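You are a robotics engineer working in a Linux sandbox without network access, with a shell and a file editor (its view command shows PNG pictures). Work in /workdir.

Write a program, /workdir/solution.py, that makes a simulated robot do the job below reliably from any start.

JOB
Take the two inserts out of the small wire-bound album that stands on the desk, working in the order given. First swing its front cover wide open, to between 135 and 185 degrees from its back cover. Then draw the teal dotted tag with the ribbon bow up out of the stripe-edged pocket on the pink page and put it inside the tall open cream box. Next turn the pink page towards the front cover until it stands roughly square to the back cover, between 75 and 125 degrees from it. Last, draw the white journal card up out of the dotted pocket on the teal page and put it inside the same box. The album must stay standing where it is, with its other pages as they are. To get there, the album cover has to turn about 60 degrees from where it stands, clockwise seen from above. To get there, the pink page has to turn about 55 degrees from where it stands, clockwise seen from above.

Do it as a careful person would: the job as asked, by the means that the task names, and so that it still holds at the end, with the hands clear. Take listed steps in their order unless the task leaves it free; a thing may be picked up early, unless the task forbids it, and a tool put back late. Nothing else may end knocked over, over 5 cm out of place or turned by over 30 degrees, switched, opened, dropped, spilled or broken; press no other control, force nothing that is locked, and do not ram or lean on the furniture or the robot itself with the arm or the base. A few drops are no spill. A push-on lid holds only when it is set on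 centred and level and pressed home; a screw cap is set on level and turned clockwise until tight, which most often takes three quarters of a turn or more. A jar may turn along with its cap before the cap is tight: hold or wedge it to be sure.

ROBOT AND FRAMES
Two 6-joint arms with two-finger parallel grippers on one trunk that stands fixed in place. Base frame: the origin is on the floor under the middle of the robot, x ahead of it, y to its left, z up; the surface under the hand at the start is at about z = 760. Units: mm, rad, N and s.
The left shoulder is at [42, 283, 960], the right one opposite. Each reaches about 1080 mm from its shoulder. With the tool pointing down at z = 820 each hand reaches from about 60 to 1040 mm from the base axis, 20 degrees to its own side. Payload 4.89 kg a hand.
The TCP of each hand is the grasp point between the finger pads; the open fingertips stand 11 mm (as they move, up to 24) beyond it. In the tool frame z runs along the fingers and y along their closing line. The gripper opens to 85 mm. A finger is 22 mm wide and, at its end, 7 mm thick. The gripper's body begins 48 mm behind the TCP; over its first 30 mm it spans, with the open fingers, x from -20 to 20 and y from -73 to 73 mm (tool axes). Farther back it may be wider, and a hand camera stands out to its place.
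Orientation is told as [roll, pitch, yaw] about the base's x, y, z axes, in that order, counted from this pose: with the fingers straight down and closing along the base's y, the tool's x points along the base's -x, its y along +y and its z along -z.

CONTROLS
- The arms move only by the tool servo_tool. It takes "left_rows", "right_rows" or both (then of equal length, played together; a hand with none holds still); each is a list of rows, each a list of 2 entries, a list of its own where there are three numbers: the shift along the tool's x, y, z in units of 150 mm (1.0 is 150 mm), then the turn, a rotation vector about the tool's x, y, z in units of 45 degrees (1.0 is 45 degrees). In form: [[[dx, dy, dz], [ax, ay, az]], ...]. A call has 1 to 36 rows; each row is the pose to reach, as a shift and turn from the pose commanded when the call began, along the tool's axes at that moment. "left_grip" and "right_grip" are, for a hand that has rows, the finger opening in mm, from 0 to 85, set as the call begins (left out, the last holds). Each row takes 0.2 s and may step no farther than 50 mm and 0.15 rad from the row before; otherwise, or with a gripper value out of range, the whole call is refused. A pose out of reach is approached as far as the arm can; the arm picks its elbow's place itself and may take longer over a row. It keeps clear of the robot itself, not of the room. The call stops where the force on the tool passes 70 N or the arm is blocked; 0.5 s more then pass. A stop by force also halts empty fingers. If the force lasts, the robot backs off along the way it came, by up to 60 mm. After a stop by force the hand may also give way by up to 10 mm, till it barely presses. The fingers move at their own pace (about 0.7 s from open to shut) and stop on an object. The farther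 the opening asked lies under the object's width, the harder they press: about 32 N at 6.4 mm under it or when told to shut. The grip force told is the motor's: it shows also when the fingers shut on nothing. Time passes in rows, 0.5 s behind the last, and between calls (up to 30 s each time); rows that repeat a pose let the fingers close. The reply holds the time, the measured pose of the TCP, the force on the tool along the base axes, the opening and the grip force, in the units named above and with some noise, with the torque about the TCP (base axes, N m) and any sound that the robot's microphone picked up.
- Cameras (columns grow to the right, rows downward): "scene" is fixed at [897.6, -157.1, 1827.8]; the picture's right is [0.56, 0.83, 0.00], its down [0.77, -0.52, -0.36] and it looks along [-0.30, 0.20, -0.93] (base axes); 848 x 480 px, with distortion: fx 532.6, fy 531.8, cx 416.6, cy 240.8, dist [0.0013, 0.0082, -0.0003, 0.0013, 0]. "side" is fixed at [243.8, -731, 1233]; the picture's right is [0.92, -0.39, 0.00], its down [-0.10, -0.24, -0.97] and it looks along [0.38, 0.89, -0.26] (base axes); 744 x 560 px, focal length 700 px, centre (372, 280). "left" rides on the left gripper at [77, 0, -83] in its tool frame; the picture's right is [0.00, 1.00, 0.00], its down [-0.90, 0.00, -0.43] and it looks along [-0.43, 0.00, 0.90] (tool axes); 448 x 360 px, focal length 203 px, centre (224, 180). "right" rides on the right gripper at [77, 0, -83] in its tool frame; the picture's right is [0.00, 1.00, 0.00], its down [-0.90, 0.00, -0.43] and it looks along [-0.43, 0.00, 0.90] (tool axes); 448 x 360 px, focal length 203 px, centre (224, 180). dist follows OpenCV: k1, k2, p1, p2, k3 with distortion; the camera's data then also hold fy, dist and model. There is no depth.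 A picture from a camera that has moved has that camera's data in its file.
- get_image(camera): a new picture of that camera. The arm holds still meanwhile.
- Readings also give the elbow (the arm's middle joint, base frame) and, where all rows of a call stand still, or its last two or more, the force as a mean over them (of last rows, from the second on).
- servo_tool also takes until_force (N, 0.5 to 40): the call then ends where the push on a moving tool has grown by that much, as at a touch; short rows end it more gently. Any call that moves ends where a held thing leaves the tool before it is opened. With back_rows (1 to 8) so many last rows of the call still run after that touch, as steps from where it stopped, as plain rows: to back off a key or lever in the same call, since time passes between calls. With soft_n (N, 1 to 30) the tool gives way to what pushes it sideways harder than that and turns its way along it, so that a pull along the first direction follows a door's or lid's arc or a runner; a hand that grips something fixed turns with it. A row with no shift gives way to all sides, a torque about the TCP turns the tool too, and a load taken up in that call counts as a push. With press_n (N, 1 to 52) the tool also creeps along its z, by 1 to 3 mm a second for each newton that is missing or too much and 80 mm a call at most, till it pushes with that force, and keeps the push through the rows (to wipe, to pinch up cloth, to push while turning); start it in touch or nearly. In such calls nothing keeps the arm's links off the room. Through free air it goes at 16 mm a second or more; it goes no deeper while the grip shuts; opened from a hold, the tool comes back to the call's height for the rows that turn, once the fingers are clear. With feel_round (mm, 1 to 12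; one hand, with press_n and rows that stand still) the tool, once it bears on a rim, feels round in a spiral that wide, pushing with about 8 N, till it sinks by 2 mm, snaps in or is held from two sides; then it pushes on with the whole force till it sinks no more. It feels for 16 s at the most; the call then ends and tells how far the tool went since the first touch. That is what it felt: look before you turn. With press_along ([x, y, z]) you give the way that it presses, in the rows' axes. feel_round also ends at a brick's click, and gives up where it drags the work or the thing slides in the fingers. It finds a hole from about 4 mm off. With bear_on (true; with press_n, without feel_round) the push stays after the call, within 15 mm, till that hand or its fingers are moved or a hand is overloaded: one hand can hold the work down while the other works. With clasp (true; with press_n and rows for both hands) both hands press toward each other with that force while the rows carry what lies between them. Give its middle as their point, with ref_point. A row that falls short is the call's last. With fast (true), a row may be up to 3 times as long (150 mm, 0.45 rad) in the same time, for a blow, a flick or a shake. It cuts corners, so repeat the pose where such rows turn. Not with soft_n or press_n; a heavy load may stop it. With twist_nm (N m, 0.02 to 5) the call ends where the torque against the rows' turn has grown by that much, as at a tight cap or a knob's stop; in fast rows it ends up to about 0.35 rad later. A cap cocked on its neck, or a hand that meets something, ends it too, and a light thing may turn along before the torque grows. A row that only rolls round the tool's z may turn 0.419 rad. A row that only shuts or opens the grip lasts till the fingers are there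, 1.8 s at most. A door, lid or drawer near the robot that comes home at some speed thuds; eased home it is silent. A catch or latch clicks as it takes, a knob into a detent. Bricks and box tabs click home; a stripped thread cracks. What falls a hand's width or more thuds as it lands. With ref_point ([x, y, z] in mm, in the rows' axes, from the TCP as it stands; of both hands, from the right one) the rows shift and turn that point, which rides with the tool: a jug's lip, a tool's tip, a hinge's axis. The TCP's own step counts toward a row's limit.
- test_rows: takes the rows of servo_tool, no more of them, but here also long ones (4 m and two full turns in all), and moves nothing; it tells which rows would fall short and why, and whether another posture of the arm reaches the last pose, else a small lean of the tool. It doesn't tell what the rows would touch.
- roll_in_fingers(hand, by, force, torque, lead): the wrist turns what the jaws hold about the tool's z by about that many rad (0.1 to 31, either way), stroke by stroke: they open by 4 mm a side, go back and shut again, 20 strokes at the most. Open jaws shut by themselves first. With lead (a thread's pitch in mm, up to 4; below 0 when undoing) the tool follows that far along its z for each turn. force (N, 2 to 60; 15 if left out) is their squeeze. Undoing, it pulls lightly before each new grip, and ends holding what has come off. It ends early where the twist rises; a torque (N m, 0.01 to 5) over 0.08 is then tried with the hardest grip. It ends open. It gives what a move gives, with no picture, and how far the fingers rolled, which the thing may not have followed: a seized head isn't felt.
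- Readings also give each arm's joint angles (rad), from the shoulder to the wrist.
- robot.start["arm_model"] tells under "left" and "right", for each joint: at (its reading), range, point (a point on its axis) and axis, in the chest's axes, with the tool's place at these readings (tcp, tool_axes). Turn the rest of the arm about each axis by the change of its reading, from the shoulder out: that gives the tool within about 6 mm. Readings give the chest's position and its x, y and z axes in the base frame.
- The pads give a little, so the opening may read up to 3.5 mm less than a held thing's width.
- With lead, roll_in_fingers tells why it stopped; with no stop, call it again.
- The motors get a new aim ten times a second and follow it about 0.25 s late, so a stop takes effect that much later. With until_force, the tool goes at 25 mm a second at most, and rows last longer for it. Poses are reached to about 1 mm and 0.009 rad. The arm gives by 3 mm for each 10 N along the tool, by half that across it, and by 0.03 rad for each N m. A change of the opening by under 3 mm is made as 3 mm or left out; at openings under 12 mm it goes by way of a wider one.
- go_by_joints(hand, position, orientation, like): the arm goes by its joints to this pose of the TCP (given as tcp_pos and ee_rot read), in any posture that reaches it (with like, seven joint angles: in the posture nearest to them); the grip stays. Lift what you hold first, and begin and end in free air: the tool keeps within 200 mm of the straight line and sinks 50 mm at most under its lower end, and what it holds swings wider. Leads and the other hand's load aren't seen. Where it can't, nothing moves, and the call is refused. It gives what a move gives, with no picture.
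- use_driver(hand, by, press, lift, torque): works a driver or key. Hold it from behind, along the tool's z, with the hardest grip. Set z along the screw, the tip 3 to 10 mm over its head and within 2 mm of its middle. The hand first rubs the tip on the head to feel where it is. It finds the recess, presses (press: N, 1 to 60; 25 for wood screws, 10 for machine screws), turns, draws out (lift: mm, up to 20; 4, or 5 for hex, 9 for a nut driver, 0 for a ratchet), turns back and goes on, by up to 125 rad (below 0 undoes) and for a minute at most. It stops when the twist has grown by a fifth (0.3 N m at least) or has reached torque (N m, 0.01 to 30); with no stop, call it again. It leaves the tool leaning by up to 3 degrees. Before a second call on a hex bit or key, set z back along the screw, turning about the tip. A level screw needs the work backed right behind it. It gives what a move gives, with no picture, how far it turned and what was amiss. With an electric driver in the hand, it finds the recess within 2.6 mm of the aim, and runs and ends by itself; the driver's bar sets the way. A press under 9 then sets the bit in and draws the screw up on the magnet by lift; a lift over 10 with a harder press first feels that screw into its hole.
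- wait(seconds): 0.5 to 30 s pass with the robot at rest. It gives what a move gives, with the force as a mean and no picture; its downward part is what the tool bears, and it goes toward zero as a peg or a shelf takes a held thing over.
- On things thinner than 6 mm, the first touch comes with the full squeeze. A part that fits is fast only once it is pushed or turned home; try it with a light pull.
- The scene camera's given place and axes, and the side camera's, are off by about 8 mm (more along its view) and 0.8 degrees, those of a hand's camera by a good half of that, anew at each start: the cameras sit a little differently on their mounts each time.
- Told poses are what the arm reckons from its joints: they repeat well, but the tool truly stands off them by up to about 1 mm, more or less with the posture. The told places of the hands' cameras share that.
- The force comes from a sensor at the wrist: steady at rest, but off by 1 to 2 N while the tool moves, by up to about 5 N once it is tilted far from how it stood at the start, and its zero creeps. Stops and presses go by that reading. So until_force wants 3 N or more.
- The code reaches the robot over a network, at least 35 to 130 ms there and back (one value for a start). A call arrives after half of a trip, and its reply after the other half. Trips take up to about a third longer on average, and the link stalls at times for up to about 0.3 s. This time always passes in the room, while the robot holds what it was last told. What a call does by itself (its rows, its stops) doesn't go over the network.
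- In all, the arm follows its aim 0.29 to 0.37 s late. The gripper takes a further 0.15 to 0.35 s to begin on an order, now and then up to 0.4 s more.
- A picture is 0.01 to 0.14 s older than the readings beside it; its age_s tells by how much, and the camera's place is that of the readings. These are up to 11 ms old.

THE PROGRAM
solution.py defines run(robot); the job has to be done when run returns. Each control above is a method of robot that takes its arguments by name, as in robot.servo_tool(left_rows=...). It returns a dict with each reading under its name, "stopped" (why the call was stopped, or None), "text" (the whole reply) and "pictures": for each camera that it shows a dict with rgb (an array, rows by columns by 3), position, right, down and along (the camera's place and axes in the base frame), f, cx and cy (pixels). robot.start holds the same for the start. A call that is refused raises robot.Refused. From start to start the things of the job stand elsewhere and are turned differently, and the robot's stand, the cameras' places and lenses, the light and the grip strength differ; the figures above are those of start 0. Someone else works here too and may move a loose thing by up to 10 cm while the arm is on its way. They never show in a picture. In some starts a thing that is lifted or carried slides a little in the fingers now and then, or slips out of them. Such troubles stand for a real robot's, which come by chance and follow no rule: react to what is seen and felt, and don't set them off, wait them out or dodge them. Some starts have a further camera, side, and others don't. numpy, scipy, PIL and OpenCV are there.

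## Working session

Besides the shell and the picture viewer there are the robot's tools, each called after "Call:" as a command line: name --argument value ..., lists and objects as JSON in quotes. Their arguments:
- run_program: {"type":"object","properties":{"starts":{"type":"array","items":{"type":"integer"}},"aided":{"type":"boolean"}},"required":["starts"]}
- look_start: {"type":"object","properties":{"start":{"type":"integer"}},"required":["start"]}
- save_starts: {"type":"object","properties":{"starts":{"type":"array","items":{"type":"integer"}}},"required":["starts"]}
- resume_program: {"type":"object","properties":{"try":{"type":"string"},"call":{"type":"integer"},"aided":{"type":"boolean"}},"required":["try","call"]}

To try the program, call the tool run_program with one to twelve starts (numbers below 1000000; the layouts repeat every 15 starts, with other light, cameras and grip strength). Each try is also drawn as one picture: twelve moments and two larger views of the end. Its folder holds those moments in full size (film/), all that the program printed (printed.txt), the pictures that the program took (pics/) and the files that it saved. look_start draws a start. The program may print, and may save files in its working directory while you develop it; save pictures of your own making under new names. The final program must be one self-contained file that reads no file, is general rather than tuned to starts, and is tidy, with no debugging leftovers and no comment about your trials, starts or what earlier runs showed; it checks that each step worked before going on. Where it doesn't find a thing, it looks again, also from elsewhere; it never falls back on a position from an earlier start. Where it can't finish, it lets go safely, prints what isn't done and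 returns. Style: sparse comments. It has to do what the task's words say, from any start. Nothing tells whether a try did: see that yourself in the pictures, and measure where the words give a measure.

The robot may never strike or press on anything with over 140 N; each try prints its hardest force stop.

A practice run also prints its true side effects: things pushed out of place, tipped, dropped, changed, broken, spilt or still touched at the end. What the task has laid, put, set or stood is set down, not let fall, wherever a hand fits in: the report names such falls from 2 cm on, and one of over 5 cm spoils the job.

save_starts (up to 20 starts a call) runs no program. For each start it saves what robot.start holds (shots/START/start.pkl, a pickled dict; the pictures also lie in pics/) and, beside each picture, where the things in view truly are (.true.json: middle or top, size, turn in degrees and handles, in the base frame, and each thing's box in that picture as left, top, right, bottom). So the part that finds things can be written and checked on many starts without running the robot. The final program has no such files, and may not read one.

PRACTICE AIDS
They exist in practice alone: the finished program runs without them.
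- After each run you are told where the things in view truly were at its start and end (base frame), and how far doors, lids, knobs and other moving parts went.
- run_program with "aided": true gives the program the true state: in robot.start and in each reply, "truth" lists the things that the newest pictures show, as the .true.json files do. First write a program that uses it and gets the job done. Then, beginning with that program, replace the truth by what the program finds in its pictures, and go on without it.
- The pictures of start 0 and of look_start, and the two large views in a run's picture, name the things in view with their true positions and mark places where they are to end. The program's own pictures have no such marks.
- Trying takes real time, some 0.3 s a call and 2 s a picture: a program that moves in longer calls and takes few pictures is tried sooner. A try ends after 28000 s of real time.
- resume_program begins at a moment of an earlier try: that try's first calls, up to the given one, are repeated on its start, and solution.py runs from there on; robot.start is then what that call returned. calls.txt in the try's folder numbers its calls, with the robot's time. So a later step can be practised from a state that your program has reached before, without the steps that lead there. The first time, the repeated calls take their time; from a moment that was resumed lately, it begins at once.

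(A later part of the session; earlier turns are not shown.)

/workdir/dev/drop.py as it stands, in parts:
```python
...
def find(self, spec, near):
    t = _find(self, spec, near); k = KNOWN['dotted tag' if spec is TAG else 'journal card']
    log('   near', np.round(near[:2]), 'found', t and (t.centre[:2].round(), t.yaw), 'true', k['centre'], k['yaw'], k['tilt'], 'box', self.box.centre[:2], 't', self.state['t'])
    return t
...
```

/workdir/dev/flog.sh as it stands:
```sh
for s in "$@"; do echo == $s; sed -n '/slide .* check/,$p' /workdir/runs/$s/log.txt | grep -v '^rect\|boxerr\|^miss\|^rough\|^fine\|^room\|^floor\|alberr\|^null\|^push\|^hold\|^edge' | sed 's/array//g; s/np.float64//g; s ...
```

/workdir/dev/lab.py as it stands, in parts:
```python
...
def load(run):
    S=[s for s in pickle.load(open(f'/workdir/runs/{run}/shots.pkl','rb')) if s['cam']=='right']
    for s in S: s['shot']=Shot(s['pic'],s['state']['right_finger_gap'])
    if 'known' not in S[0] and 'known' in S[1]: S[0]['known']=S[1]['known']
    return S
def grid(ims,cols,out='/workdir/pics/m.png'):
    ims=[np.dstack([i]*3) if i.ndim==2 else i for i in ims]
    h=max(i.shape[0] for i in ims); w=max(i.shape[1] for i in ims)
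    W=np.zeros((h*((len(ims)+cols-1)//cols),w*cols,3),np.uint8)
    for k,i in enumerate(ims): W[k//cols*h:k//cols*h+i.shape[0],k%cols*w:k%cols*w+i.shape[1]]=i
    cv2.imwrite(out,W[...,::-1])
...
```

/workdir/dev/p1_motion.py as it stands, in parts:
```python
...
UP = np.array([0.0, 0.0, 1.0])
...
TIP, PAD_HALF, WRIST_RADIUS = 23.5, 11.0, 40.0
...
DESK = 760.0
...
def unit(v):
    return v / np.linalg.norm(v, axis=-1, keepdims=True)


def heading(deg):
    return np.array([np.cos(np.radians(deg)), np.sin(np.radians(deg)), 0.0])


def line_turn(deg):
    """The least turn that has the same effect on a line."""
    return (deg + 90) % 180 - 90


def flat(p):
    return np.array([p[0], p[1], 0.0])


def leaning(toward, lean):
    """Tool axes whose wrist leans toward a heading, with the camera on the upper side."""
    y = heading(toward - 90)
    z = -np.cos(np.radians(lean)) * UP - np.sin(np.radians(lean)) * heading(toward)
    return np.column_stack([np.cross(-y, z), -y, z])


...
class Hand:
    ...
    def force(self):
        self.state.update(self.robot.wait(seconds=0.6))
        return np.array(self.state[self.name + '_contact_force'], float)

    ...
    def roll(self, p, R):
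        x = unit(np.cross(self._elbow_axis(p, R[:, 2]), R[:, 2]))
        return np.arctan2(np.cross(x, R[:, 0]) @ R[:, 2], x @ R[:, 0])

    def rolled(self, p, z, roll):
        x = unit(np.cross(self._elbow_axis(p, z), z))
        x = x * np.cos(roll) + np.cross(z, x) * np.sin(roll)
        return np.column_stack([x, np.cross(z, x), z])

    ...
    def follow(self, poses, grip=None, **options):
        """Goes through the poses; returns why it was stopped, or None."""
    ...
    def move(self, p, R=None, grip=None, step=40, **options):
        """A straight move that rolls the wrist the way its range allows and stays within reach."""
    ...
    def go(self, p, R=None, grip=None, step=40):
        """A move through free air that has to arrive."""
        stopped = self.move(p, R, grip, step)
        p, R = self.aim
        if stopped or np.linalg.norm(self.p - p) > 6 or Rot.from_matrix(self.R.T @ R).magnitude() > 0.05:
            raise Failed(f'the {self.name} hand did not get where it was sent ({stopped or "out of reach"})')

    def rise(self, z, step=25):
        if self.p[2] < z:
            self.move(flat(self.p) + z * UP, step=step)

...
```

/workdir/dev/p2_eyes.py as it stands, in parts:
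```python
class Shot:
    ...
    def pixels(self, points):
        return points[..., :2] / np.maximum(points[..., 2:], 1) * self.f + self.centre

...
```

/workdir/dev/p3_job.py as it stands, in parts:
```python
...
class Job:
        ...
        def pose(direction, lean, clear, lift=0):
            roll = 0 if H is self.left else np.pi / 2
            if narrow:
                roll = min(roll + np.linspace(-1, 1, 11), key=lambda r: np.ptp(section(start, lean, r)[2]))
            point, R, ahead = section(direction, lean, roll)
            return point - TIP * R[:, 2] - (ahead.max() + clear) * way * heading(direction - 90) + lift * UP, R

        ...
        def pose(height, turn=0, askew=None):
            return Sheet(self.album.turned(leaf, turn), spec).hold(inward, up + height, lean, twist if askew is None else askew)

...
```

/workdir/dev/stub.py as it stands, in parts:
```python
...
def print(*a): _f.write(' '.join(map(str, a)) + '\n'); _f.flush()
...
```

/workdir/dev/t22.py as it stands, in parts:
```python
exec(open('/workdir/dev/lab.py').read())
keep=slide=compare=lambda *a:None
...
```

```bash
cd /workdir; cp dev/good_040.py solution.py; N=26 sh dev/flog.sh 057_start139 057_start142 057_start144 057_start145 057_start148; grep -n "^rect" runs/057_start145/log.txt | tail -8;  grep "^rect" runs/057_start148/log.txt | tail -6
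```

```text
== 057_start139
 slide tag check t 96.3 -255. -38. 268. foot 758.0 tilt 89 z 1118.9 gap 0.0 1.7, 2.4, 0.4 
 near 812. -137. found 761., -213., 79.5 true 758.0, -225.0, 761.0 -11.0 89 box 582. -356. t 121.8
shove 761. -213. 79.5 to 594. -70. turn -30 gap 85 lean -1.0
 touch 0.2 0.5 -13.3
 near 594. -70. found 583., -79., 67.5 true 578.0, -90.0, 761.0 -23.0 89 box 582. -357. t 157.7
shove 583. -79. 67.5 to 500. -70. turn 16 gap 85 lean -1.0
 touch 0.1 0.5 -13.3
 near 500. -70. found 516., -70., 74.0 true 512.0, -81.0, 761.0 -17.0 89 box 582. -357. t 190.0
shove 516. -70. 74.0 to 453. -103. turn 44 gap 85 lean -1.0
 touch 0. -0.1 -13.2
 near 453. -103. found 517., -70., 74.0 true 513.0, -82.0, 761.0 -16.0 89 box 582. -356. t 218.0
shove 517. -70. 74.0 to 453. -105. turn 44 gap 85 lean -1.0
 touch -0.3 0.1 -10.7
 near 453. -105. found 515., -77., 76.0 true 511.0, -89.0, 761.0 -14.0 89 box 582. -357. t 251.4
shove 515. -77. 76.0 to 453. -109. turn 42 gap 85 lean -1.0
 touch 0.3 -0.2 -13. 
 near 453. -109. found 463., -102., 103.0 true 466.0, -116.0, 761.0 12.0 89 box 582. -357. t 282.7
shove 463. -102. 103.0 to 453. -108. turn 15 gap 85 lean -1.0
 touch -0.3 -0.4 -13.3
 near 453. -108. found 453., -107., 107.0 true 456.0, -118.0, 761.0 17.0 89 box 582. -357. t 316.0
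 slide tag ledge t 338.8 -21. -15. 63. foot 760.0 tilt 90 z 765.7 gap 8.0 -1.0, -2.0, 10.2 
 slide tag raised t 344.1 -21. -0. 66. foot 953.0 tilt 108 z 995.7 gap 1.5 -1.0, -2.2, 3.1 
 slide tag check t 369.2 -21. 1. 65. foot 756.0 tilt 158 z 897.2 gap 1.5 0.6, 1.2, 1.7 
 album t 380.9 926.7 81.1 280.5 6.5 47.2 148.8 2.9
== 057_start142
 slide tag check t 126.0 -147. 72. 318. foot 760.0 tilt 90 z 1116.6 gap 0.0 -0.1, -0.7, -0.4 
 near 664. -35. found 700., -30., 13.0 true 712.0, -27.0, 762.0 -77.0 90 box 461. -75. t 145.6
shove 700. -30. 13.0 to 634. -239. turn 0 gap 0 lean -1.0
 touch 0.8 0.3 1.5
 near 634. -239. found 669., -130., 13.0 true 679.0, -128.0, 762.0 -77.0 90 box 461. -75. t 175.4
shove 669. -130. 13.0 to 630. -251. turn -31 gap 85 lean -1.0
 touch -0.3 -0.2 -13.1
 near 630. -251. found 643., -221., 14.5 true 654.0, -218.0, 762.0 -75.0 90 box 461. -75. t 203.4
shove 643. -221. 14.5 to 478. -366. turn -63 gap 85 lean -1.0
 touch 0.1 0.1 -12.8
 near 478. -366. found 644., -221., 14.0 true 654.0, -219.0, 762.0 -77.0 90 box 462. -75. t 229.2
shove 644. -221. 14.0 to 478. -366. turn -63 gap 85 lean -1.0
 touch -0.1 0. -13.2
 near 478. -366. found 644., -221., 12.5 true 655.0, -219.0, 762.0 -78.0 90 box 462. -75. t 254.2
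shove 644. -221. 12.5 to 478. -365. turn -61 gap 85 lean -1.0
 touch -0.6 -0.1 -13. 
 near 478. -365. found 644., -220., 12.0 true 655.0, -219.0, 762.0 -78.0 90 box 461. -75. t 278.4
shove 644. -220. 12.0 to 479. -365. turn -61 gap 85 lean -1.0
 touch -0.1 0.1 -12.9
 near 479. -365. found 644., -220., 11.5 true 655.0, -218.0, 762.0 -78.0 90 box 461. -75. t 302.4
shove 644. -220. 11.5 to 478. -365. turn -60 gap 85 lean -1.0
 touch -0.3 0.6 -12.9
 near 478. -365. found 644., -219., 11.5 true 655.0, -217.0, 762.0 -78.0 90 box 461. -75. t 327.0
shove 644. -219. 11.5 to 479. -364. turn -60 gap 85 lean -1.0
 touch -0. 0.1 -12.8
 near 479. -364. found 644., -218., 11.0 true 655.0, -217.0, 762.0 -78.0 90 box 461. -75. t 351.0
== 057_start144
 slide tag check t 128.2 -244. -106. 255. foot 758.0 tilt 89 z 1117.7 gap 0.0 0.1, -0.4, -0.5 
 near 668. -219. found 594., -255., 26.0 true 584.0, -260.0, 761.0 -65.0 89 box 535. -547. t 154.7
shove 594. -255. 26.0 to 450. -250. turn 62 gap 85 lean -1.0
 touch 0.3 0.3 -12.6
 near 450. -250. found 593., -254., 25.5 true 583.0, -260.0, 761.0 -64.0 89 box 534. -546. t 179.9
shove 593. -254. 25.5 to 450. -250. turn 63 gap 85 lean -1.0
 touch 0. 0. -12.4
 near 450. -250. found 594., -254., 28.5 true 583.0, -260.0, 761.0 -61.0 89 box 534. -546. t 207.0
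shove 594. -254. 28.5 to 450. -250. turn 60 gap 85 lean -1.0
 touch 0.2 0.9 -12.6
 near 450. -250. found 593., -254., 28.0 true 583.0, -259.0, 761.0 -61.0 89 box 534. -547. t 233.5
shove 593. -254. 28.0 to 450. -250. turn 60 gap 85 lean -1.0
 touch 0.1 -0.4 -12.4
 near 450. -250. found 593., -255., 28.0 true 583.0, -260.0, 761.0 -62.0 89 box 534. -546. t 261.0
shove 593. -255. 28.0 to 450. -250. turn 60 gap 85 lean -1.0
 touch 0.2 0.7 -12.8
 near 450. -250. found 593., -254., 27.5 true 583.0, -260.0, 761.0 -62.0 89 box 535. -546. t 289.1
shove 593. -254. 27.5 to 450. -250. turn 61 gap 85 lean -1.0
 touch 0.1 -0.3 -12.4
 near 450. -250. found 593., -255., 27.5 true 583.0, -260.0, 761.0 -62.0 89 box 534. -546. t 316.1
shove 593. -255. 27.5 to 450. -250. turn 60 gap 85 lean -1.0
 touch -0.1 0. -12.8
 near 450. -250. found 593., -254., 27.0 true 583.0, -260.0, 761.0 -62.0 89 box 534. -546. t 341.5
shove 593. -254. 27.0 to 450. -250. turn 61 gap 85 lean -1.0
 touch 0.6 0. -12.7
 near 450. -250. found 593., -253., 29.0 true 583.0, -259.0, 761.0 -62.0 89 box 535. -547. t 367.9
== 057_start145
 slide tag check t 95.8 -227. -35. 294. foot 758.0 tilt 89 z 1118.1 gap 0.0 -1.1, 0.6, -0.2 
 near 814. -88. found 793., -186., 95.5 true 795.0, -196.0, 761.0 6.0 89 box 556. -217. t 119.5
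shove 793. -186. 95.5 to 748. -50. turn -77 gap 85 lean -1.0
 touch 0.1 0. -12.8
 near 748. -50. found 792., -186., 84.5 true 791.0, -197.0, 761.0 -7.0 89 box 556. -217. t 155.5
shove 792. -186. 84.5 to 748. -50. turn -67 gap 85 lean -1.0
 touch 0.5 -0.6 -12.7
 near 748. -50. found 789., -186., 82.0 true 788.0, -196.0, 761.0 -8.0 89 box 556. -217. t 190.3
shove 789. -186. 82.0 to 748. -50. turn -65 gap 85 lean -1.0
 touch 0.4 0.3 -10.2
 near 748. -50. found 844., -167., 69.0 true 841.0, -177.0, 761.0 -21.0 89 box 556. -217. t 224.0
shove 844. -167. 69.0 to 683. -17. turn -22 gap 85 lean -1.0
 touch -0.2 0.3 -12.9
 near 683. -17. found None true 840.0, -176.0, 761.0 -21.0 89 box 556. -217. t 260.6
== 057_start148
 slide tag check t 100.1 -88. -66. 358. foot 758.0 tilt 89 z 1119.5 gap 0.0 -0.9, -1.0, 1.7 
 near 884. 29. found None true 880.0, 139.0, 761.0 178.0 89 box 563. -117. t 144.4
57:rect 763.0 [ 843. -167.] 69.0 0.28 0.32
58:rect 763.0 [ 844. -167.] 69.0 0.54 0.6
62:rect 936.0 [ 556. -217.] 67.5 0.56 0.62
64:rect 763.0 [411.36649193  12.32257343] 91.0 0.2 0.2
65:rect 763.0 [ 562.36649193 -202.67742657] 157.5 0.23 0.25
66:rect 763.0 [ 554.36649193 -297.67742657] 158.0 0.24 0.25
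67:rect 763.0 [ 843.36649193 -166.67742657] 71.0 0.23 0.26
68:rect 763.0 [ 843.36649193 -167.67742657] 70.0 0.16 0.2
rect 763.0 [601.2 -99.1] 81.0 0.1 0.17
rect 763.0 [661.2 -99.1] 79.5 0.14 0.15
rect 763.0 [880.2 127.9] 87.0 0.49 0.58
rect 763.0 [880.2 127.9] 87.5 0.22 0.26
rect 763.0 [880.2 127.9] 87.0 0.48 0.55
rect 763.0 [880.2 126.9] 89.0 0.17 0.18
```

```bash
cd /workdir; cat > /tmp/v.py <<'E'
exec(open('/workdir/dev/lab.py').read())
ims=[]
for r,n in (('057_start145',5),('057_start148',7)):
  S=load(r)
  for s in S[-n:]:
        t=s['state']['t']
        im=s['shot'].rgb.copy(); k=s['known']; at,ax=s['shot'].pose(np.zeros(6)); px=s['shot'].pixels((np.array(k['dotted tag']['centre'])-at)@ax)
        cv2.circle(im,tuple(px.astype(int).tolist()),3,(255,0,0),-1); cv2.putText(im,f"{t} {at.round()}",(3,14),0,0.4,(0,255,0)); ims.append(cv2.resize(im,None,fx=0.75,fy=0.75,interpolation=cv2.INTER_AREA))
grid(ims,4)
E
python /tmp/v.py; grep -n "" runs/057_start144/calls.txt | sed -n 58,80p | tr '\n' ';'
```

```text
58:58 105.2 s servo_tool;59:59 107.4 s servo_tool;60:60 109.7 s servo_tool;61:61 110.9 s wait;62:62 113.0 s servo_tool;63:63 114.2 s wait;64:64 119.0 s servo_tool;65:65 120.8 s servo_tool;66:66 122.5 s servo_tool;67:67 124.7 s servo_tool;68:68 126.5 s servo_tool;69:69 128.2 s servo_tool;70:70 130.2 s servo_tool;71:71 131.7 s servo_tool;72:72 139.8 s servo_tool;73:73 144.2 s servo_tool;74:74 147.0 s servo_tool;75:75 147.1 s get_image;76:76 151.1 s servo_tool;77:77 151.2 s get_image;78:78 154.7 s servo_tool;79:79 154.8 s get_image;80:80 157.5 s servo_tool;
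```

View /workdir/pics/m.png

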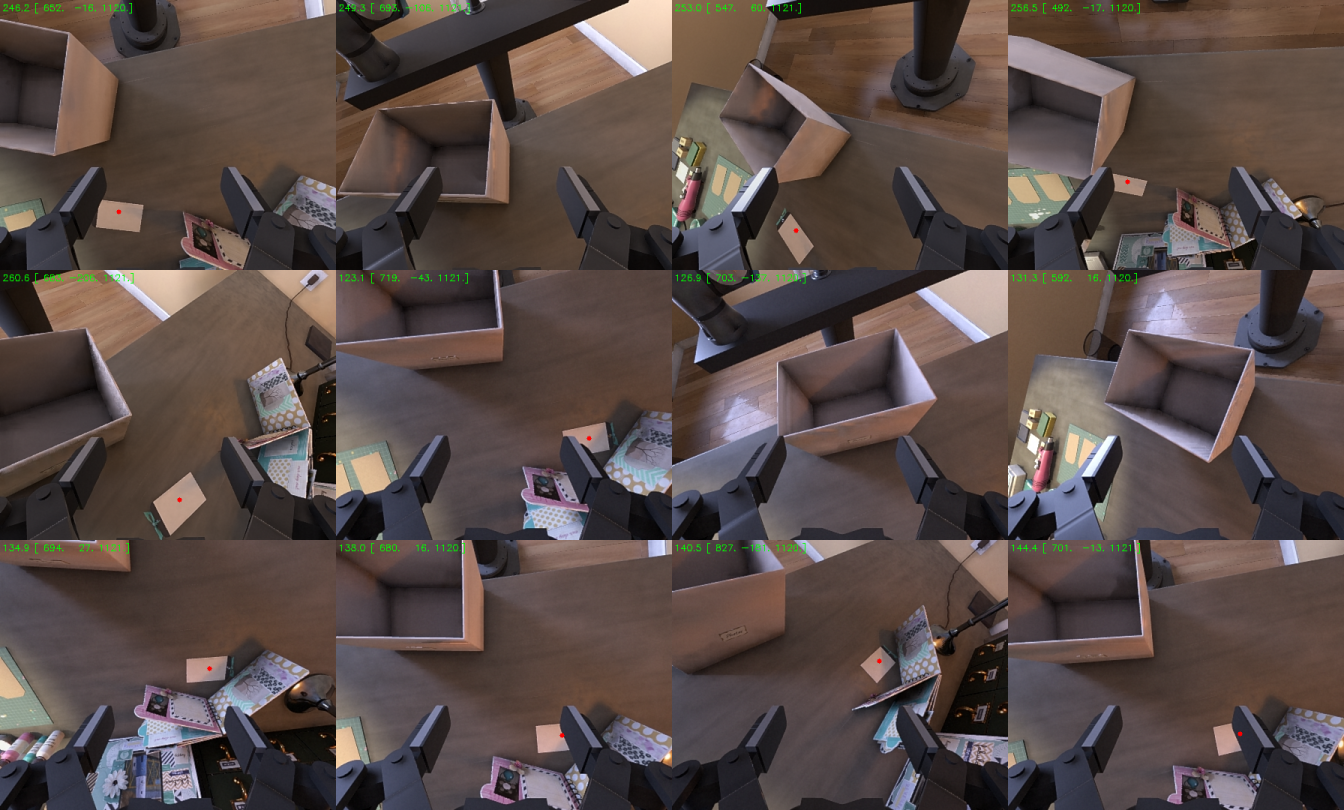

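```bash
cd /workdir; cat > /tmp/tail.py <<'E'

def run(robot):
    J = Job(robot); H = J.right
    def tr():
        t = [t for t in J.state['truth'] if t['name'] == 'dotted tag'][0]
        return np.array(t['centre']), t['yaw'] + 90
    def say(w):
        c, y = tr(); print(w, 't', J.state['t'], 'tag', c[:2], y, 'rel', ((c - H.p) @ H.R).round()[:2], 'dyaw', round(line_turn(y - np.degrees(np.arctan2(H.R[1, 0], H.R[0, 0])))), 'z', H.p[2], 'gap', H.gap, 'f', J.state['right_contact_force'], (J.state['stopped'] or '')[:60])
    c, y = tr(); bow = 1
    for gap, press, turn, dist in ((77, 4, 62, 100), (77, 8, -50, -100), (75, 0, 50, 100), (75, 3, -50, -100)):
        c, y = tr()
        if gap == 77 and press == 4: c = flat(np.array([594., -255])); off = (c - flat(tr()[0])) @ heading(y)
        else: c = flat(c) + off * heading(y)
        R = min((leaning(y + s, 0) for s in (0, 180)), key=lambda R: abs(H.roll(c + 780 * UP, R)))
        p = c + (DESK + 23.5) * UP
        H.go(p + 80 * UP, R, grip=gap); H.move(p + 5 * UP, R, step=15)
        H.move(p - 22 * UP, R, step=3, until_force=3); say(f'-- {gap} {press} touch')
        o = dict(press_n=press, press_along=(R.T @ -UP).tolist(), until_force=20) if press else {}
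        p = flat(p) + H.p[2] * UP
        Rs = [Rot.from_euler('z', a, degrees=True).as_matrix() @ R for a in np.linspace(0, turn, 15)]
        H.follow([(p, R)] * 4 + [(p, Q) for Q in Rs], **o); say('turned')
        p = flat(p) + H.p[2] * UP
        H.follow([(p + k * dist * heading(y + turn + 90), Rs[-1]) for k in np.linspace(0, 1, 15)], **o); say('pushed')
        H.move(H.p + 15 * UP, step=3); say('lifted')
        H.rise(DESK + 100)
E
cat dev/p1_motion.py dev/p2_eyes.py dev/p3_job.py dev/dbg.py /tmp/tail.py > solution.py
```

```text
(no output)
```

Call:
resume_program --try "057_start144" --call 79 --aided true

```text
start 144: the program ran to its end; ended at 225 s after 28 calls; force stops 0; side effects: none; picture: runs/058_start144/film.png
truly, at the start (base frame, mm): album cover middle [776.0, 85.0, 822.0], turned to 100.0 degrees (shut 0.0, open 194.0); dotted tag middle [840.0, 31.0, 840.0], turned -125.0 degrees; photo box middle [534.0, -546.0, 848.0], turned 120.0 degrees; pink page middle [825.0, 6.0, 820.0], turned to 45.0 degrees (shut 0.0, open 186.0); journal card middle [887.0, -49.0, 848.0], turned -86.0 degrees; lamp shade middle [900.0, 384.0, 1289.0], turned to 0.0 degrees (shut 0.0, open 360.0)
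truly, at the end (base frame, mm): album cover middle [813.0, 160.0, 822.0], turned to 149.1 degrees (shut 0.0, open 194.0); dotted tag middle [456.0, -322.0, 761.0], turned -76.0 degrees; photo box middle [534.0, -546.0, 848.0], turned 120.0 degrees; pink page middle [822.0, 7.0, 820.0], turned to 46.4 degrees (shut 0.0, open 186.0); journal card middle [887.0, -49.0, 848.0], turned -86.0 degrees; blank chipboard tag middle [738.0, -440.0, 764.0], turned -87.0 degrees; blank chipboard tag middle [742.0, -535.0, 764.0], turned -92.0 degrees; craft mat middle [780.0, -535.0, 761.0], turned -90.0 degrees; blank chipboard tag middle [746.0, -630.0, 764.0], turned -85.0 degrees; lamp shade middle [900.0, 384.0, 1289.0], turned to 0.0 degrees (shut 0.0, open 360.0); metal table lamp middle [900.0, 384.0, 1081.0], turned -90.0 degrees
truly, parts that move: album cover turns from 0 (shut) to 194 (open) degrees: 100 at the start, 100 to 149.2 on the way, 149.1 at the end; pink page turns from 0 (shut) to 186 (open) degrees: 45 at the start, 44.6 to 46.5 on the way, 46.4 at the end; lamp shade turns from 0 (shut) to 360 (open) degrees: 0 at the start, 0 to 0 on the way, 0 at the end; teal page turns from 0 (shut) to 182 (open) degrees: 6.8 at the start, 6.4 to 6.8 on the way, 6.4 at the end; gold dotted page turns from 0 (shut) to 178 (open) degrees: 3.2 at the start, 2.8 to 3.2 on the way, 2.8 at the end; gold drawer slides from 0 (shut) to 240 (open) mm: 0 at the start, 0 to 0 on the way, 0 at the end; clips drawer slides from 0 (shut) to 240 (open) mm: -0 at the start, -0 to -0 on the way, -0 at the end; twine drawer slides from 0 (shut) to 240 (open) mm: 0 at the start, 0 to 0 on the way, 0 at the end
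-- 77 4 touch t 161.3 tag [ 584. -260.] 25.0 rel [11. -0.] dyaw 0 z 774.0 gap 77.3 f [0.4, -0.5, 1.3] stopped in row 7 (right hand): the force on the tool changed
turned t 165.9 tag [ 595. -265.] 56.0 rel [10. -2.] dyaw -31 z 775.9 gap 78.4 f [0.5, -0.3, 0.2] 
pushed t 170.8 tag [ 525. -261.] 56.0 rel [ 10. -31.] dyaw -31 z 775.8 gap 77.5 f [2.1, 0.7, 3.6] 
lifted t 172.8 tag [ 524. -261.] 56.0 rel [ 10. -31.] dyaw -31 z 789.7 gap 76.8 f [0.3, 0.4, 0.0] 
-- 77 8 touch t 179.7 tag [ 524. -261.] 56.0 rel [12.  1.] dyaw 0 z 774.0 gap 76.8 f [0.9, 0.1, 1.0] stopped in row 8 (right hand): the force on the tool changed
turned t 184.9 tag [ 521. -251.] 31.0 rel [9. 1.] dyaw 25 z 775.5 gap 76.4 f [-0.9, -0.9, 8.2] 
pushed t 186.4 tag [ 522. -259.] 29.0 rel [9. 2.] dyaw 23 z 776.3 gap 74.1 f [0.0, -1.0, 3.1] stopped in row 4 (right hand): the held thing left the tool;
lifted t 188.4 tag [ 522. -258.] 29.0 rel [9. 3.] dyaw 23 z 790.7 gap 77.5 f [-0.1, -0.3, -0.3] 
-- 75 0 touch t 195.1 tag [ 522. -258.] 29.0 rel [11.  0.] dyaw 0 z 775.0 gap 74.3 f [0.6, 0.0, 1.3] stopped in row 8 (right hand): the force on the tool changed
turned t 199.6 tag [ 526. -264.] 45.0 rel [13.  3.] dyaw -34 z 776.7 gap 75.2 f [0.6, -0.1, 5.5] 
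pushed t 203.4 tag [ 460. -252.] 46.0 rel [ 13. -29.] dyaw -33 z 776.2 gap 75.2 f [2.2, -0.6, 3.9] 
lifted t 205.3 tag [ 460. -252.] 46.0 rel [ 12. -30.] dyaw -33 z 789.4 gap 74.3 f [0.3, -0.1, 0.0] 
-- 75 3 touch t 212.2 tag [ 460. -252.] 46.0 rel [11. -0.] dyaw 0 z 774.9 gap 74.3 f [1.1, -0.3, 0.4] stopped in row 7 (right hand): the force on the tool changed
turned t 216.8 tag [ 460. -244.] 15.0 rel [ 8. -1.] dyaw 19 z 775.9 gap 75.2 f [-0.6, 0.5, 4.0] 
pushed t 221.7 tag [ 456. -322.] 14.0 rel [ 6. 21.] dyaw 18 z 776.9 gap 75.2 f [0.6, 0.7, 2.1] 
lifted t 223.6 tag [ 456. -322.] 14.0 rel [ 5. 22.] dyaw 18 z 791.1 gap 74.3 f [-0.1, 0.0, -0.7]
```

```bash
cd /workdir; grep -n "119.5 s\|119.4 s" runs/057_start145/calls.txt; cat > /tmp/tail.py <<'E'

def run(robot):
    J = Job(robot); H = J.right
    def tr():
        t = [t for t in J.state['truth'] if t['name'] == 'dotted tag'][0]
        return flat(np.array(t['centre'])), t['yaw'] + 90
    c, y = tr(); off = (flat(np.array([793., -186])) - c) @ heading(y)
    print('face offset', off)
    for k, (along, press, rows, lean) in enumerate(((0, 13, 15, 0), (0, 4, 15, 0), (0, 30, 15, 0), (0, 13, 4, 0), (35, 13, 15, 0), (-30, 13, 15, 0), (35, 4, 15, 0), (35, 30, 15, 0), (0, 13, 15, 25), (35, 13, 4, 0))):
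        c, y = tr()
        q = c + (off + along * np.sign(off)) * heading(y)
        way = 60 * unit(flat(np.array([790., -130]) - c[:2])) if np.linalg.norm(np.array([790., -130]) - c[:2]) > 15 else 60 * heading(270)
        p = q + (DESK + 23.5) * UP
        R = H.rolled(p, -UP * np.cos(np.radians(lean)) + np.sin(np.radians(lean)) * heading(0), 3.14 - 0.6 if lean == 0 else 1.57)
        p = q + DESK * UP - TIP * R[:, 2]
        H.go(p + 50 * UP, R, grip=0); H.move(p + 15 * UP, R, step=15)
        H.move(p - 10 * UP, R, step=3, until_force=3)
        p = H.p
        H.follow([(p, R)] * 10 + [(p + k * way, R) for k in np.linspace(0, 1, rows + 1)[1:]], press_n=press, press_along=(R.T @ -UP).tolist())
        f = H.force() if 0 else J.state['right_contact_force']
        H.move(H.p + 15 * UP, step=3)
        c2, y2 = tr(); print(along, press, rows, lean, 'moved', round((c2 - c) @ way / 3600, 2), 'side', round((c2 - c) @ np.cross(UP, way) / 60), 'dyaw', y2 - y, 'f', f, 'dir', round(line_turn(np.degrees(np.arctan2(way[1], way[0])) - y)))
E
cat dev/p1_motion.py dev/p2_eyes.py dev/p3_job.py dev/dbg.py /tmp/tail.py > solution.py
```

```text
65:65 119.5 s servo_tool
66:66 119.5 s get_image
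```

```bash
cd /workdir; sed -i 's/60 \* unit(flat(np.array(\[790., -130\]) - c\[:2\]))/60 * unit(flat(np.array([790., -160]) - c[:2]))/; s/np.linalg.norm(np.array(\[790., -130\]) - c\[:2\]) > 15/np.linalg.norm(np.array([790., -160]) - c[:2]) > 8/; s/3.14 - 0.6 if lean == 0 else 1.57/1.2/' solution.py; tail -16 solution.py | head -9 | cut -c1-200
```

```text
    c, y = tr(); off = (flat(np.array([793., -186])) - c) @ heading(y)
    print('face offset', off)
    for k, (along, press, rows, lean) in enumerate(((0, 13, 15, 0), (0, 4, 15, 0), (0, 30, 15, 0), (0, 13, 4, 0), (35, 13, 15, 0), (-30, 13, 15, 0), (35, 4, 15, 0), (35, 30, 15, 0), (0, 13, 15, 25), (
        c, y = tr()
        q = c + (off + along * np.sign(off)) * heading(y)
        way = 60 * unit(flat(np.array([790., -160]) - c[:2])) if np.linalg.norm(np.array([790., -160]) - c[:2]) > 8 else 60 * heading(270)
        p = q + (DESK + 23.5) * UP
        R = H.rolled(p, -UP * np.cos(np.radians(lean)) + np.sin(np.radians(lean)) * heading(0), 1.2)
        p = q + DESK * UP - TIP * R[:, 2]
```

Call:
resume_program --try "057_start145" --call 66 --aided true

```text
start 145: the program ran to its end; ended at 234 s after 50 calls; force stops 0; side effects: dotted tag was dropped, not set down; dotted tag was let fall 21 cm into its place; picture: runs/059_start145/film.png
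truly, at the start (base frame, mm): album cover middle [876.0, 135.0, 822.0], turned to 100.0 degrees (shut 0.0, open 194.0); dotted tag middle [940.0, 81.0, 840.0], turned -125.0 degrees; photo box middle [557.0, -216.0, 848.0], turned 68.0 degrees; pink page middle [925.0, 56.0, 820.0], turned to 45.0 degrees (shut 0.0, open 186.0); journal card middle [987.0, 1.0, 848.0], turned -86.0 degrees
truly, at the end (base frame, mm): album cover middle [913.0, 209.0, 822.0], turned to 148.5 degrees (shut 0.0, open 194.0); dotted tag middle [788.0, -139.0, 761.0], turned 6.0 degrees; photo box middle [538.0, -205.0, 846.0], turned 64.0 degrees; pink page middle [922.0, 57.0, 820.0], turned to 47.1 degrees (shut 0.0, open 186.0); journal card middle [987.0, 1.0, 848.0], turned -86.0 degrees; teal page middle [987.0, 32.0, 823.0], turned to 6.5 degrees (shut 0.0, open 182.0); gold dotted page middle [995.0, 34.0, 826.0], turned to 3.0 degrees (shut 0.0, open 178.0); scrapbook album middle [994.0, 38.0, 822.0], turned -90.0 degrees; blank chipboard tag middle [838.0, -390.0, 764.0], turned -87.0 degrees; scrapbook layout middle [1105.0, -85.0, 913.0], turned -90.0 degrees; white paint bottle middle [1046.0, -340.0, 810.0], turned -112.0 degrees; lid middle [1046.0, -340.0, 856.0], turned -112.0 degrees; blank chipboard tag middle [842.0, -485.0, 764.0], turned -92.0 degrees; teal paint bottle middle [1062.0, -386.0, 810.0], turned -80.0 degrees; craft mat middle [880.0, -485.0, 761.0], turned -90.0 degrees; lid middle [1062.0, -386.0, 856.0], turned -80.0 degrees
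truly, parts that move: album cover turns from 0 (shut) to 194 (open) degrees: 100 at the start, 100 to 148.5 on the way, 148.5 at the end; pink page turns from 0 (shut) to 186 (open) degrees: 45 at the start, 44.9 to 47.1 on the way, 47.1 at the end; teal page turns from 0 (shut) to 182 (open) degrees: 6.8 at the start, 6.5 to 6.8 on the way, 6.5 at the end; gold dotted page turns from 0 (shut) to 178 (open) degrees: 3.2 at the start, 3 to 3.2 on the way, 3 at the end; clips drawer slides from 0 (shut) to 240 (open) mm: -0 at the start, -0 to -0 on the way, -0 at the end; gold drawer slides from 0 (shut) to 240 (open) mm: 0 at the start, 0 to 0 on the way, 0 at the end; twine drawer slides from 0 (shut) to 240 (open) mm: 0 at the start, 0 to 0 on the way, 0 at the end; brads drawer slides from 0 (shut) to 240 (open) mm: -0 at the start, -0 to -0 on the way, -0 at the end
face offset 10.15427588021804
0 13 15 0 moved 0.3 side 0 dyaw 0.0 f [1.0, -4.3, 11.9] dir 2
0 4 15 0 moved 0.65 side -1 dyaw 0.0 f [0.8, -0.8, 3.4] dir 0
0 30 15 0 moved 0.05 side 1 dyaw -1.0 f [-0.5, 13.1, 30.6] dir -3
0 13 4 0 moved 0.38 side 1 dyaw 0.0 f [0.0, 5.2, 12.2] dir -5
35 13 15 0 moved 0.22 side 0 dyaw 0.0 f [0.0, 4.9, 11.7] dir -5
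-30 13 15 0 moved 0.3 side 0 dyaw 0.0 f [-0.9, -5.1, 12.5] dir -2
35 4 15 0 moved 0.33 side 1 dyaw 0.0 f [-0.1, 1.5, 4.4] dir -5
35 30 15 0 moved 0.17 side -1 dyaw 0.0 f [0.7, -15.2, 30.2] dir -2
0 13 15 25 moved 0.0 side 0 dyaw 0.0 f [0.1, -0.6, -1.9] dir 6
35 13 4 0 moved 0.52 side -2 dyaw 1.0 f [1.5, -4.9, 11.2] dir 6
```

```bash
cd /workdir; ls; ls dev; wc -l dev/p1_motion.py dev/p2_eyes.py dev/p3_job.py dev/good_040.py; cp dev/good_040.py solution.py; cat dev/p1_motion.py
```

```text
__pycache__
dev
pics
runs
shots
solution.py
start0
truth_tab.py
b2.py
base.py
build.sh
dbg.py
drop.py
e1.py
e10.py
e11.py
e12.py
e13.py
e14.py
e15.py
e16.py
e2.py
e3.py
e4.py
e5.py
e6.py
e7.py
e8.py
e9.py
final.py
flog.sh
good_040.py
lab.py
mont.py
p1_motion.py
p1_motion_v1.py
p1_motion_v4.py
p2_eyes.py
p2_eyes_v1.py
p2_eyes_v4.py
p3_job.py
p3_job_edgepinch.py
p3_job_v1.py
p3_job_v2.py
p3_job_v3.py
p3_job_v4.py
shots.py
sl.py
stub.py
sum.sh
t1.py
t10.py
t11.py
t12.py
t13.py
t14.py
t15.py
t16.py
t17.py
t18.py
t19.py
t2.py
t20.py
t21.py
t22.py
t3.py
t4.py
t5.py
t6.py
t7.py
t8.py
t9.py
vis.py
  254 dev/p1_motion.py
  210 dev/p2_eyes.py
  591 dev/p3_job.py
  837 dev/good_040.py
 1892 total
"""Open the album, put its tag and its journal card in the box, and turn the pink page between."""
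from functools import cached_property
from itertools import combinations, product

import cv2
import numpy as np
from scipy.ndimage import maximum_filter1d
from scipy.optimize import least_squares
from scipy.spatial.transform import Rotation as Rot
from scipy.stats import gmean

UP = np.array([0.0, 0.0, 1.0])

# The robot (mm, rad).
SIDE = {'left': 1, 'right': -1}
MAX_STRETCH = 810
MAX_ROLL = 2.85
EMPTY_GAP = 0.5
TIP, PAD_HALF, WRIST_RADIUS = 23.5, 11.0, 40.0
LEFT_REST = np.array([500.0, 340.0, 1150.0])
CAM_AT = np.array([77.0, 0.0, -83.0])
CAM_AXES = np.column_stack([[0, 1, 0], [-0.9023, 0, -0.4311], [-0.4311, 0, 0.9023]])

# The things (mm). Along a leaf, s runs from the hinge outward and n toward the leaf's front.
DESK = 760.0
LEAF_TOP = DESK + 125
LEAF_N = {'cover': 6.3, 'pink': -0.6, 'teal': -3.0, 'gold': -6.0, 'back': -8.8}
BOX_HALF, BOX_WALL = np.array([105.0, 70.0]), 3.0
BOX_FLOOR, BOX_RIM = DESK + 4, DESK + 176
# Level rectangles as the camera sees them: half sizes and height.
RIM_OUTLINE = (BOX_HALF - BOX_WALL / 2, BOX_RIM)

# An insert is placed by its outer bottom corner (s, z); a hold is (inward of that corner, up from it, wrist lean).
TAG = dict(name='tag', leaf='pink', size=(70, 121), corner=(97, DESK + 16), n=4.0, mouth=DESK + 112,
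           strip=(12, 110.2, 34), opening=16, thick=(1.5, 4.8), firm=2.95, box_lean=31, box_tilt=3,
           outline=(np.array([52.5, 35]), DESK + 3), straddle=73)
CARD = dict(name='card', leaf='teal', size=(78, 84), corner=(168, DESK + 46), n=-0.5, mouth=DESK + 99,
            strip=(10, 80, 55), opening=12, thick=(EMPTY_GAP, 1.9), box_lean=10, box_tilt=0,
            pocket=(86, 174), propped=42, deep=(48, 64, 57), outline=(np.array([42, 39]), DESK + 1), straddle=85)
# A fallen insert is slid to the desk's edge: how far its middle stays inside, and its heading from the edge's normal.
LEDGE_INSIDE, LEDGE_TURN = 13, -62

# Degrees from the back cover: aim, least, most.
GOALS = {'cover': (149, 141, 179), 'pink': (101, 85, 116)}

# Views over the desk: camera's place, point looked at, wrist roll.
DESK_VIEWS = [((470, -330, 1260), (600, -260, DESK), 0.5), ((560, -60, 1280), (720, -20, DESK), 0),
              ((690, -50, 1220), (860, 60, DESK), 0.3), ((660, 120, 1230), (860, 120, DESK), 0),
              ((680, -250, 1230), (820, -200, DESK), 0.5), ((520, -520, 1240), (620, -480, DESK), 1)]
# Views of the album: the camera's angle from the back cover, its distance from the hinge and height, wrist roll, s looked at.
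SURVEY_VIEWS = [(50, 270, 1100, -0.5, 20), (70, 240, 1085, 0.5, 30), (35, 200, 1110, 1.4, 80),
                (80, 170, 1112, 2.3, 80), (15, 130, 1105, 2.3, 110)]
CHECK_VIEWS = [(82, 190, 1112, 2.4, 90), (47, 185, 1110, 2.2, 90), (14, 165, 1108, 1.9, 110),
               (35, 260, 1150, 1.7, 60), (65, 290, 1170, 1.9, 40)]
# Where the things are sought: middle and half extent.
ALBUM_REGION = (np.array([850, 80]), (220, 320))
BOX_REGION = (np.array([620, -180]), (260, 520))
EDGE_REGION = (np.array([430, -130]), (190, 0))


class Failed(Exception):
    pass


class Lost(Failed):
    pass


def unit(v):
    return v / np.linalg.norm(v, axis=-1, keepdims=True)


def heading(deg):
    return np.array([np.cos(np.radians(deg)), np.sin(np.radians(deg)), 0.0])


def line_turn(deg):
    """The least turn that has the same effect on a line."""
    return (deg + 90) % 180 - 90


def flat(p):
    return np.array([p[0], p[1], 0.0])


def leaning(toward, lean):
    """Tool axes whose wrist leans toward a heading, with the camera on the upper side."""
    y = heading(toward - 90)
    z = -np.cos(np.radians(lean)) * UP - np.sin(np.radians(lean)) * heading(toward)
    return np.column_stack([np.cross(-y, z), -y, z])


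def gripper_outline(gap):
    z = np.arange(TIP, -100, -1.0)
    levels = [-100, -68, -40, -21, -5, 17, 17.1, TIP]
    y = np.interp(z, levels, [63, 63, 44, 30, 14.5, 13, 6.5, 6.5]) + gap / 2 * np.interp(z, [-68, -5], [0.4, 1])
    x = np.where(z > -5, PAD_HALF, 20)
    fingers = [np.column_stack([a * x, b * y, z]) for a in (-1, 1) for b in (-1, 1)]
    blocks = [(x, y, z) for x in (-55, 64, 98) for y in (-25, 25) for z in range(-84, -124, -2)]
    return np.vstack(fingers + [blocks])


class Hand:
    def __init__(self, robot, state, name):
        self.robot, self.state, self.name = robot, state, name
        self.shoulder = np.array([60.0, 420.0 * SIDE[name], 960.0])

    @property
    def p(self):
        return np.array(self.state[self.name + '_tcp_pos'], float)

    @property
    def R(self):
        return Rot.from_euler('xyz', self.state[self.name + '_ee_rot']).as_matrix() @ np.diag([-1.0, 1, -1])

    @property
    def gap(self):
        return self.state[self.name + '_finger_gap']

    def force(self):
        self.state.update(self.robot.wait(seconds=0.6))
        return np.array(self.state[self.name + '_contact_force'], float)

    def _elbow_axis(self, p, z):
        w = p - 242 * z - self.shoulder
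        a = np.arctan2(w[1], w[0]) + SIDE[self.name] * np.arcsin(min(1, 134 / np.hypot(w[0], w[1])))
        return np.array([-np.sin(a), np.cos(a), 0])

    def wrist(self, p, R):
        """The wrist's three joints, the one at the forearm last."""
        z = R[:, 2]
        v = self._elbow_axis(p, z)
        return p + np.cumsum([-242 * z, -100 * unit(np.cross(z, v)), SIDE[self.name] * 134 * v], axis=0)

    def stretch(self, p, R):
        """Distance from the shoulder to the wrist: 817 with a straight elbow."""
        return np.linalg.norm(self.wrist(p, R)[-1] - self.shoulder)

    def roll(self, p, R):
        x = unit(np.cross(self._elbow_axis(p, R[:, 2]), R[:, 2]))
        return np.arctan2(np.cross(x, R[:, 0]) @ R[:, 2], x @ R[:, 0])

    def rolled(self, p, z, roll):
        x = unit(np.cross(self._elbow_axis(p, z), z))
        x = x * np.cos(roll) + np.cross(z, x) * np.sin(roll)
        return np.column_stack([x, np.cross(z, x), z])

    def reaches(self, p, R):
        return self.stretch(p, R) <= MAX_STRETCH and abs(self.roll(p, R)) <= MAX_ROLL

    def within_reach(self, p, R):
        while self.stretch(p, R) > MAX_STRETCH + 3:
            p = p + unit(flat(self.shoulder - p))
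        return p

    def follow(self, poses, grip=None, **options):
        """Goes through the poses; returns why it was stopped, or None."""
        if grip is not None:
            options[self.name + '_grip'] = float(grip)
        for i in range(0, len(poses), 36):
            p0, R0 = self.p, self.R
            rows = [[(R0.T @ (p - p0) / 150).tolist(), (Rot.from_matrix(R0.T @ R).as_rotvec() * 4 / np.pi).tolist()]
                    for p, R in poses[i:i + 36]]
            self.state.update(self.robot.servo_tool(**{self.name + '_rows': rows}, **options))
            if self.state['stopped']:
                return self.state['stopped']
        return None

    def move(self, p, R=None, grip=None, step=40, **options):
        """A straight move that rolls the wrist the way its range allows and stays within reach."""
        p0, R0 = self.p, self.R
        R = R0 if R is None else R
        r0, r1 = self.roll(p0, R0), self.roll(p, R)
        count = int(np.linalg.norm(p - p0) / step) + 1
        while True:
            poses = [(p0, R0)]
            for k in np.arange(1, count + 1) / count:
                q = p0 + (p - p0) * k
                Rk = self.rolled(q, unit(R0[:, 2] * (1 - k) + R[:, 2] * k), r0 + (r1 - r0) * k)
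                poses.append((self.within_reach(q, Rk), Rk))
            worst = max(max(Rot.from_matrix(A.T @ B).magnitude() / 0.13, np.linalg.norm(b - a) / 46)
                        for (a, A), (b, B) in zip(poses, poses[1:]))
            if (worst <= 1 and abs(r1 - r0) < 0.3 * count) or count > 200:
                break
            count += 1
        self.aim = poses[-1]
        return self.follow(poses[1:], grip, **options)

    def go(self, p, R=None, grip=None, step=40):
        """A move through free air that has to arrive."""
        stopped = self.move(p, R, grip, step)
        p, R = self.aim
        if stopped or np.linalg.norm(self.p - p) > 6 or Rot.from_matrix(self.R.T @ R).magnitude() > 0.05:
            raise Failed(f'the {self.name} hand did not get where it was sent ({stopped or "out of reach"})')

    def rise(self, z, step=25):
        if self.p[2] < z:
            self.move(flat(self.p) + z * UP, step=step)

    def back_off(self, by, up):
        self.move(self.p + by * unit(flat(self.shoulder - self.p)) + up * UP)

    def grip(self, gap):
        if abs(self.gap - gap) > 1 or gap == 0:
            self.follow([(self.p, self.R)] * 5, gap)

    def aim_camera(self, at, target, roll):
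        along, R = unit(target - at), self.R
        for _ in range(20):
            R = Rot.from_rotvec(np.cross(R @ CAM_AXES[:, 2], along)).as_matrix() @ R
            R = self.rolled(at - R @ CAM_AT, R[:, 2], roll)
        return at - R @ CAM_AT, R


class Album:
    def __init__(self, pivot, headings):
        self.pivot, self.headings = pivot, headings

    def angle(self, leaf):
        return self.headings['back'] - self.headings[leaf]

    def turned(self, leaf, by):
        return Album(self.pivot, {**self.headings, leaf: self.headings[leaf] - by})

    def point(self, direction, s, n, z):
        return self.pivot + s * heading(direction) + n * heading(direction - 90) + z * UP


class Sheet:
    """An insert in the plane of its page, tilted outward about its outer bottom corner."""

    def __init__(self, album, spec, corner=None, tilt=0):
        self.direction = album.headings[spec['leaf']]
        s, z = corner or spec['corner']
        self.origin = album.point(self.direction, s, spec['n'], z)
        out, cos, sin = heading(self.direction), np.cos(np.radians(tilt)), np.sin(np.radians(tilt))
        self.axes = np.array([sin * UP - cos * out, cos * UP + sin * out])
        self.corners = self.origin + (np.array([[0, 0], [1, 0], [0, 1], [1, 1]]) * spec['size']) @ self.axes

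    def hold(self, inward, up, lean, twist=0):
        """The pose that brings the lowest corner of the pads to a point of the insert."""
        R = leaning(self.direction - twist, lean)
        return self.origin + np.array([inward, up]) @ self.axes - TIP * R[:, 2] + PAD_HALF * R[:, 0], R


class Rect:
    def __init__(self, centre, yaw):
        self.centre, self.yaw = centre, yaw
        self.axes = np.column_stack([heading(yaw), heading(yaw + 90)])

    def distance(self, points, half, top):
        """From each of the points to a block that stands on this rectangle."""
        beside = np.maximum(np.abs((points - self.centre) @ self.axes) - half, 0)
        return np.hypot(np.linalg.norm(beside, axis=-1), np.maximum(points[..., 2] - top, 0))
```

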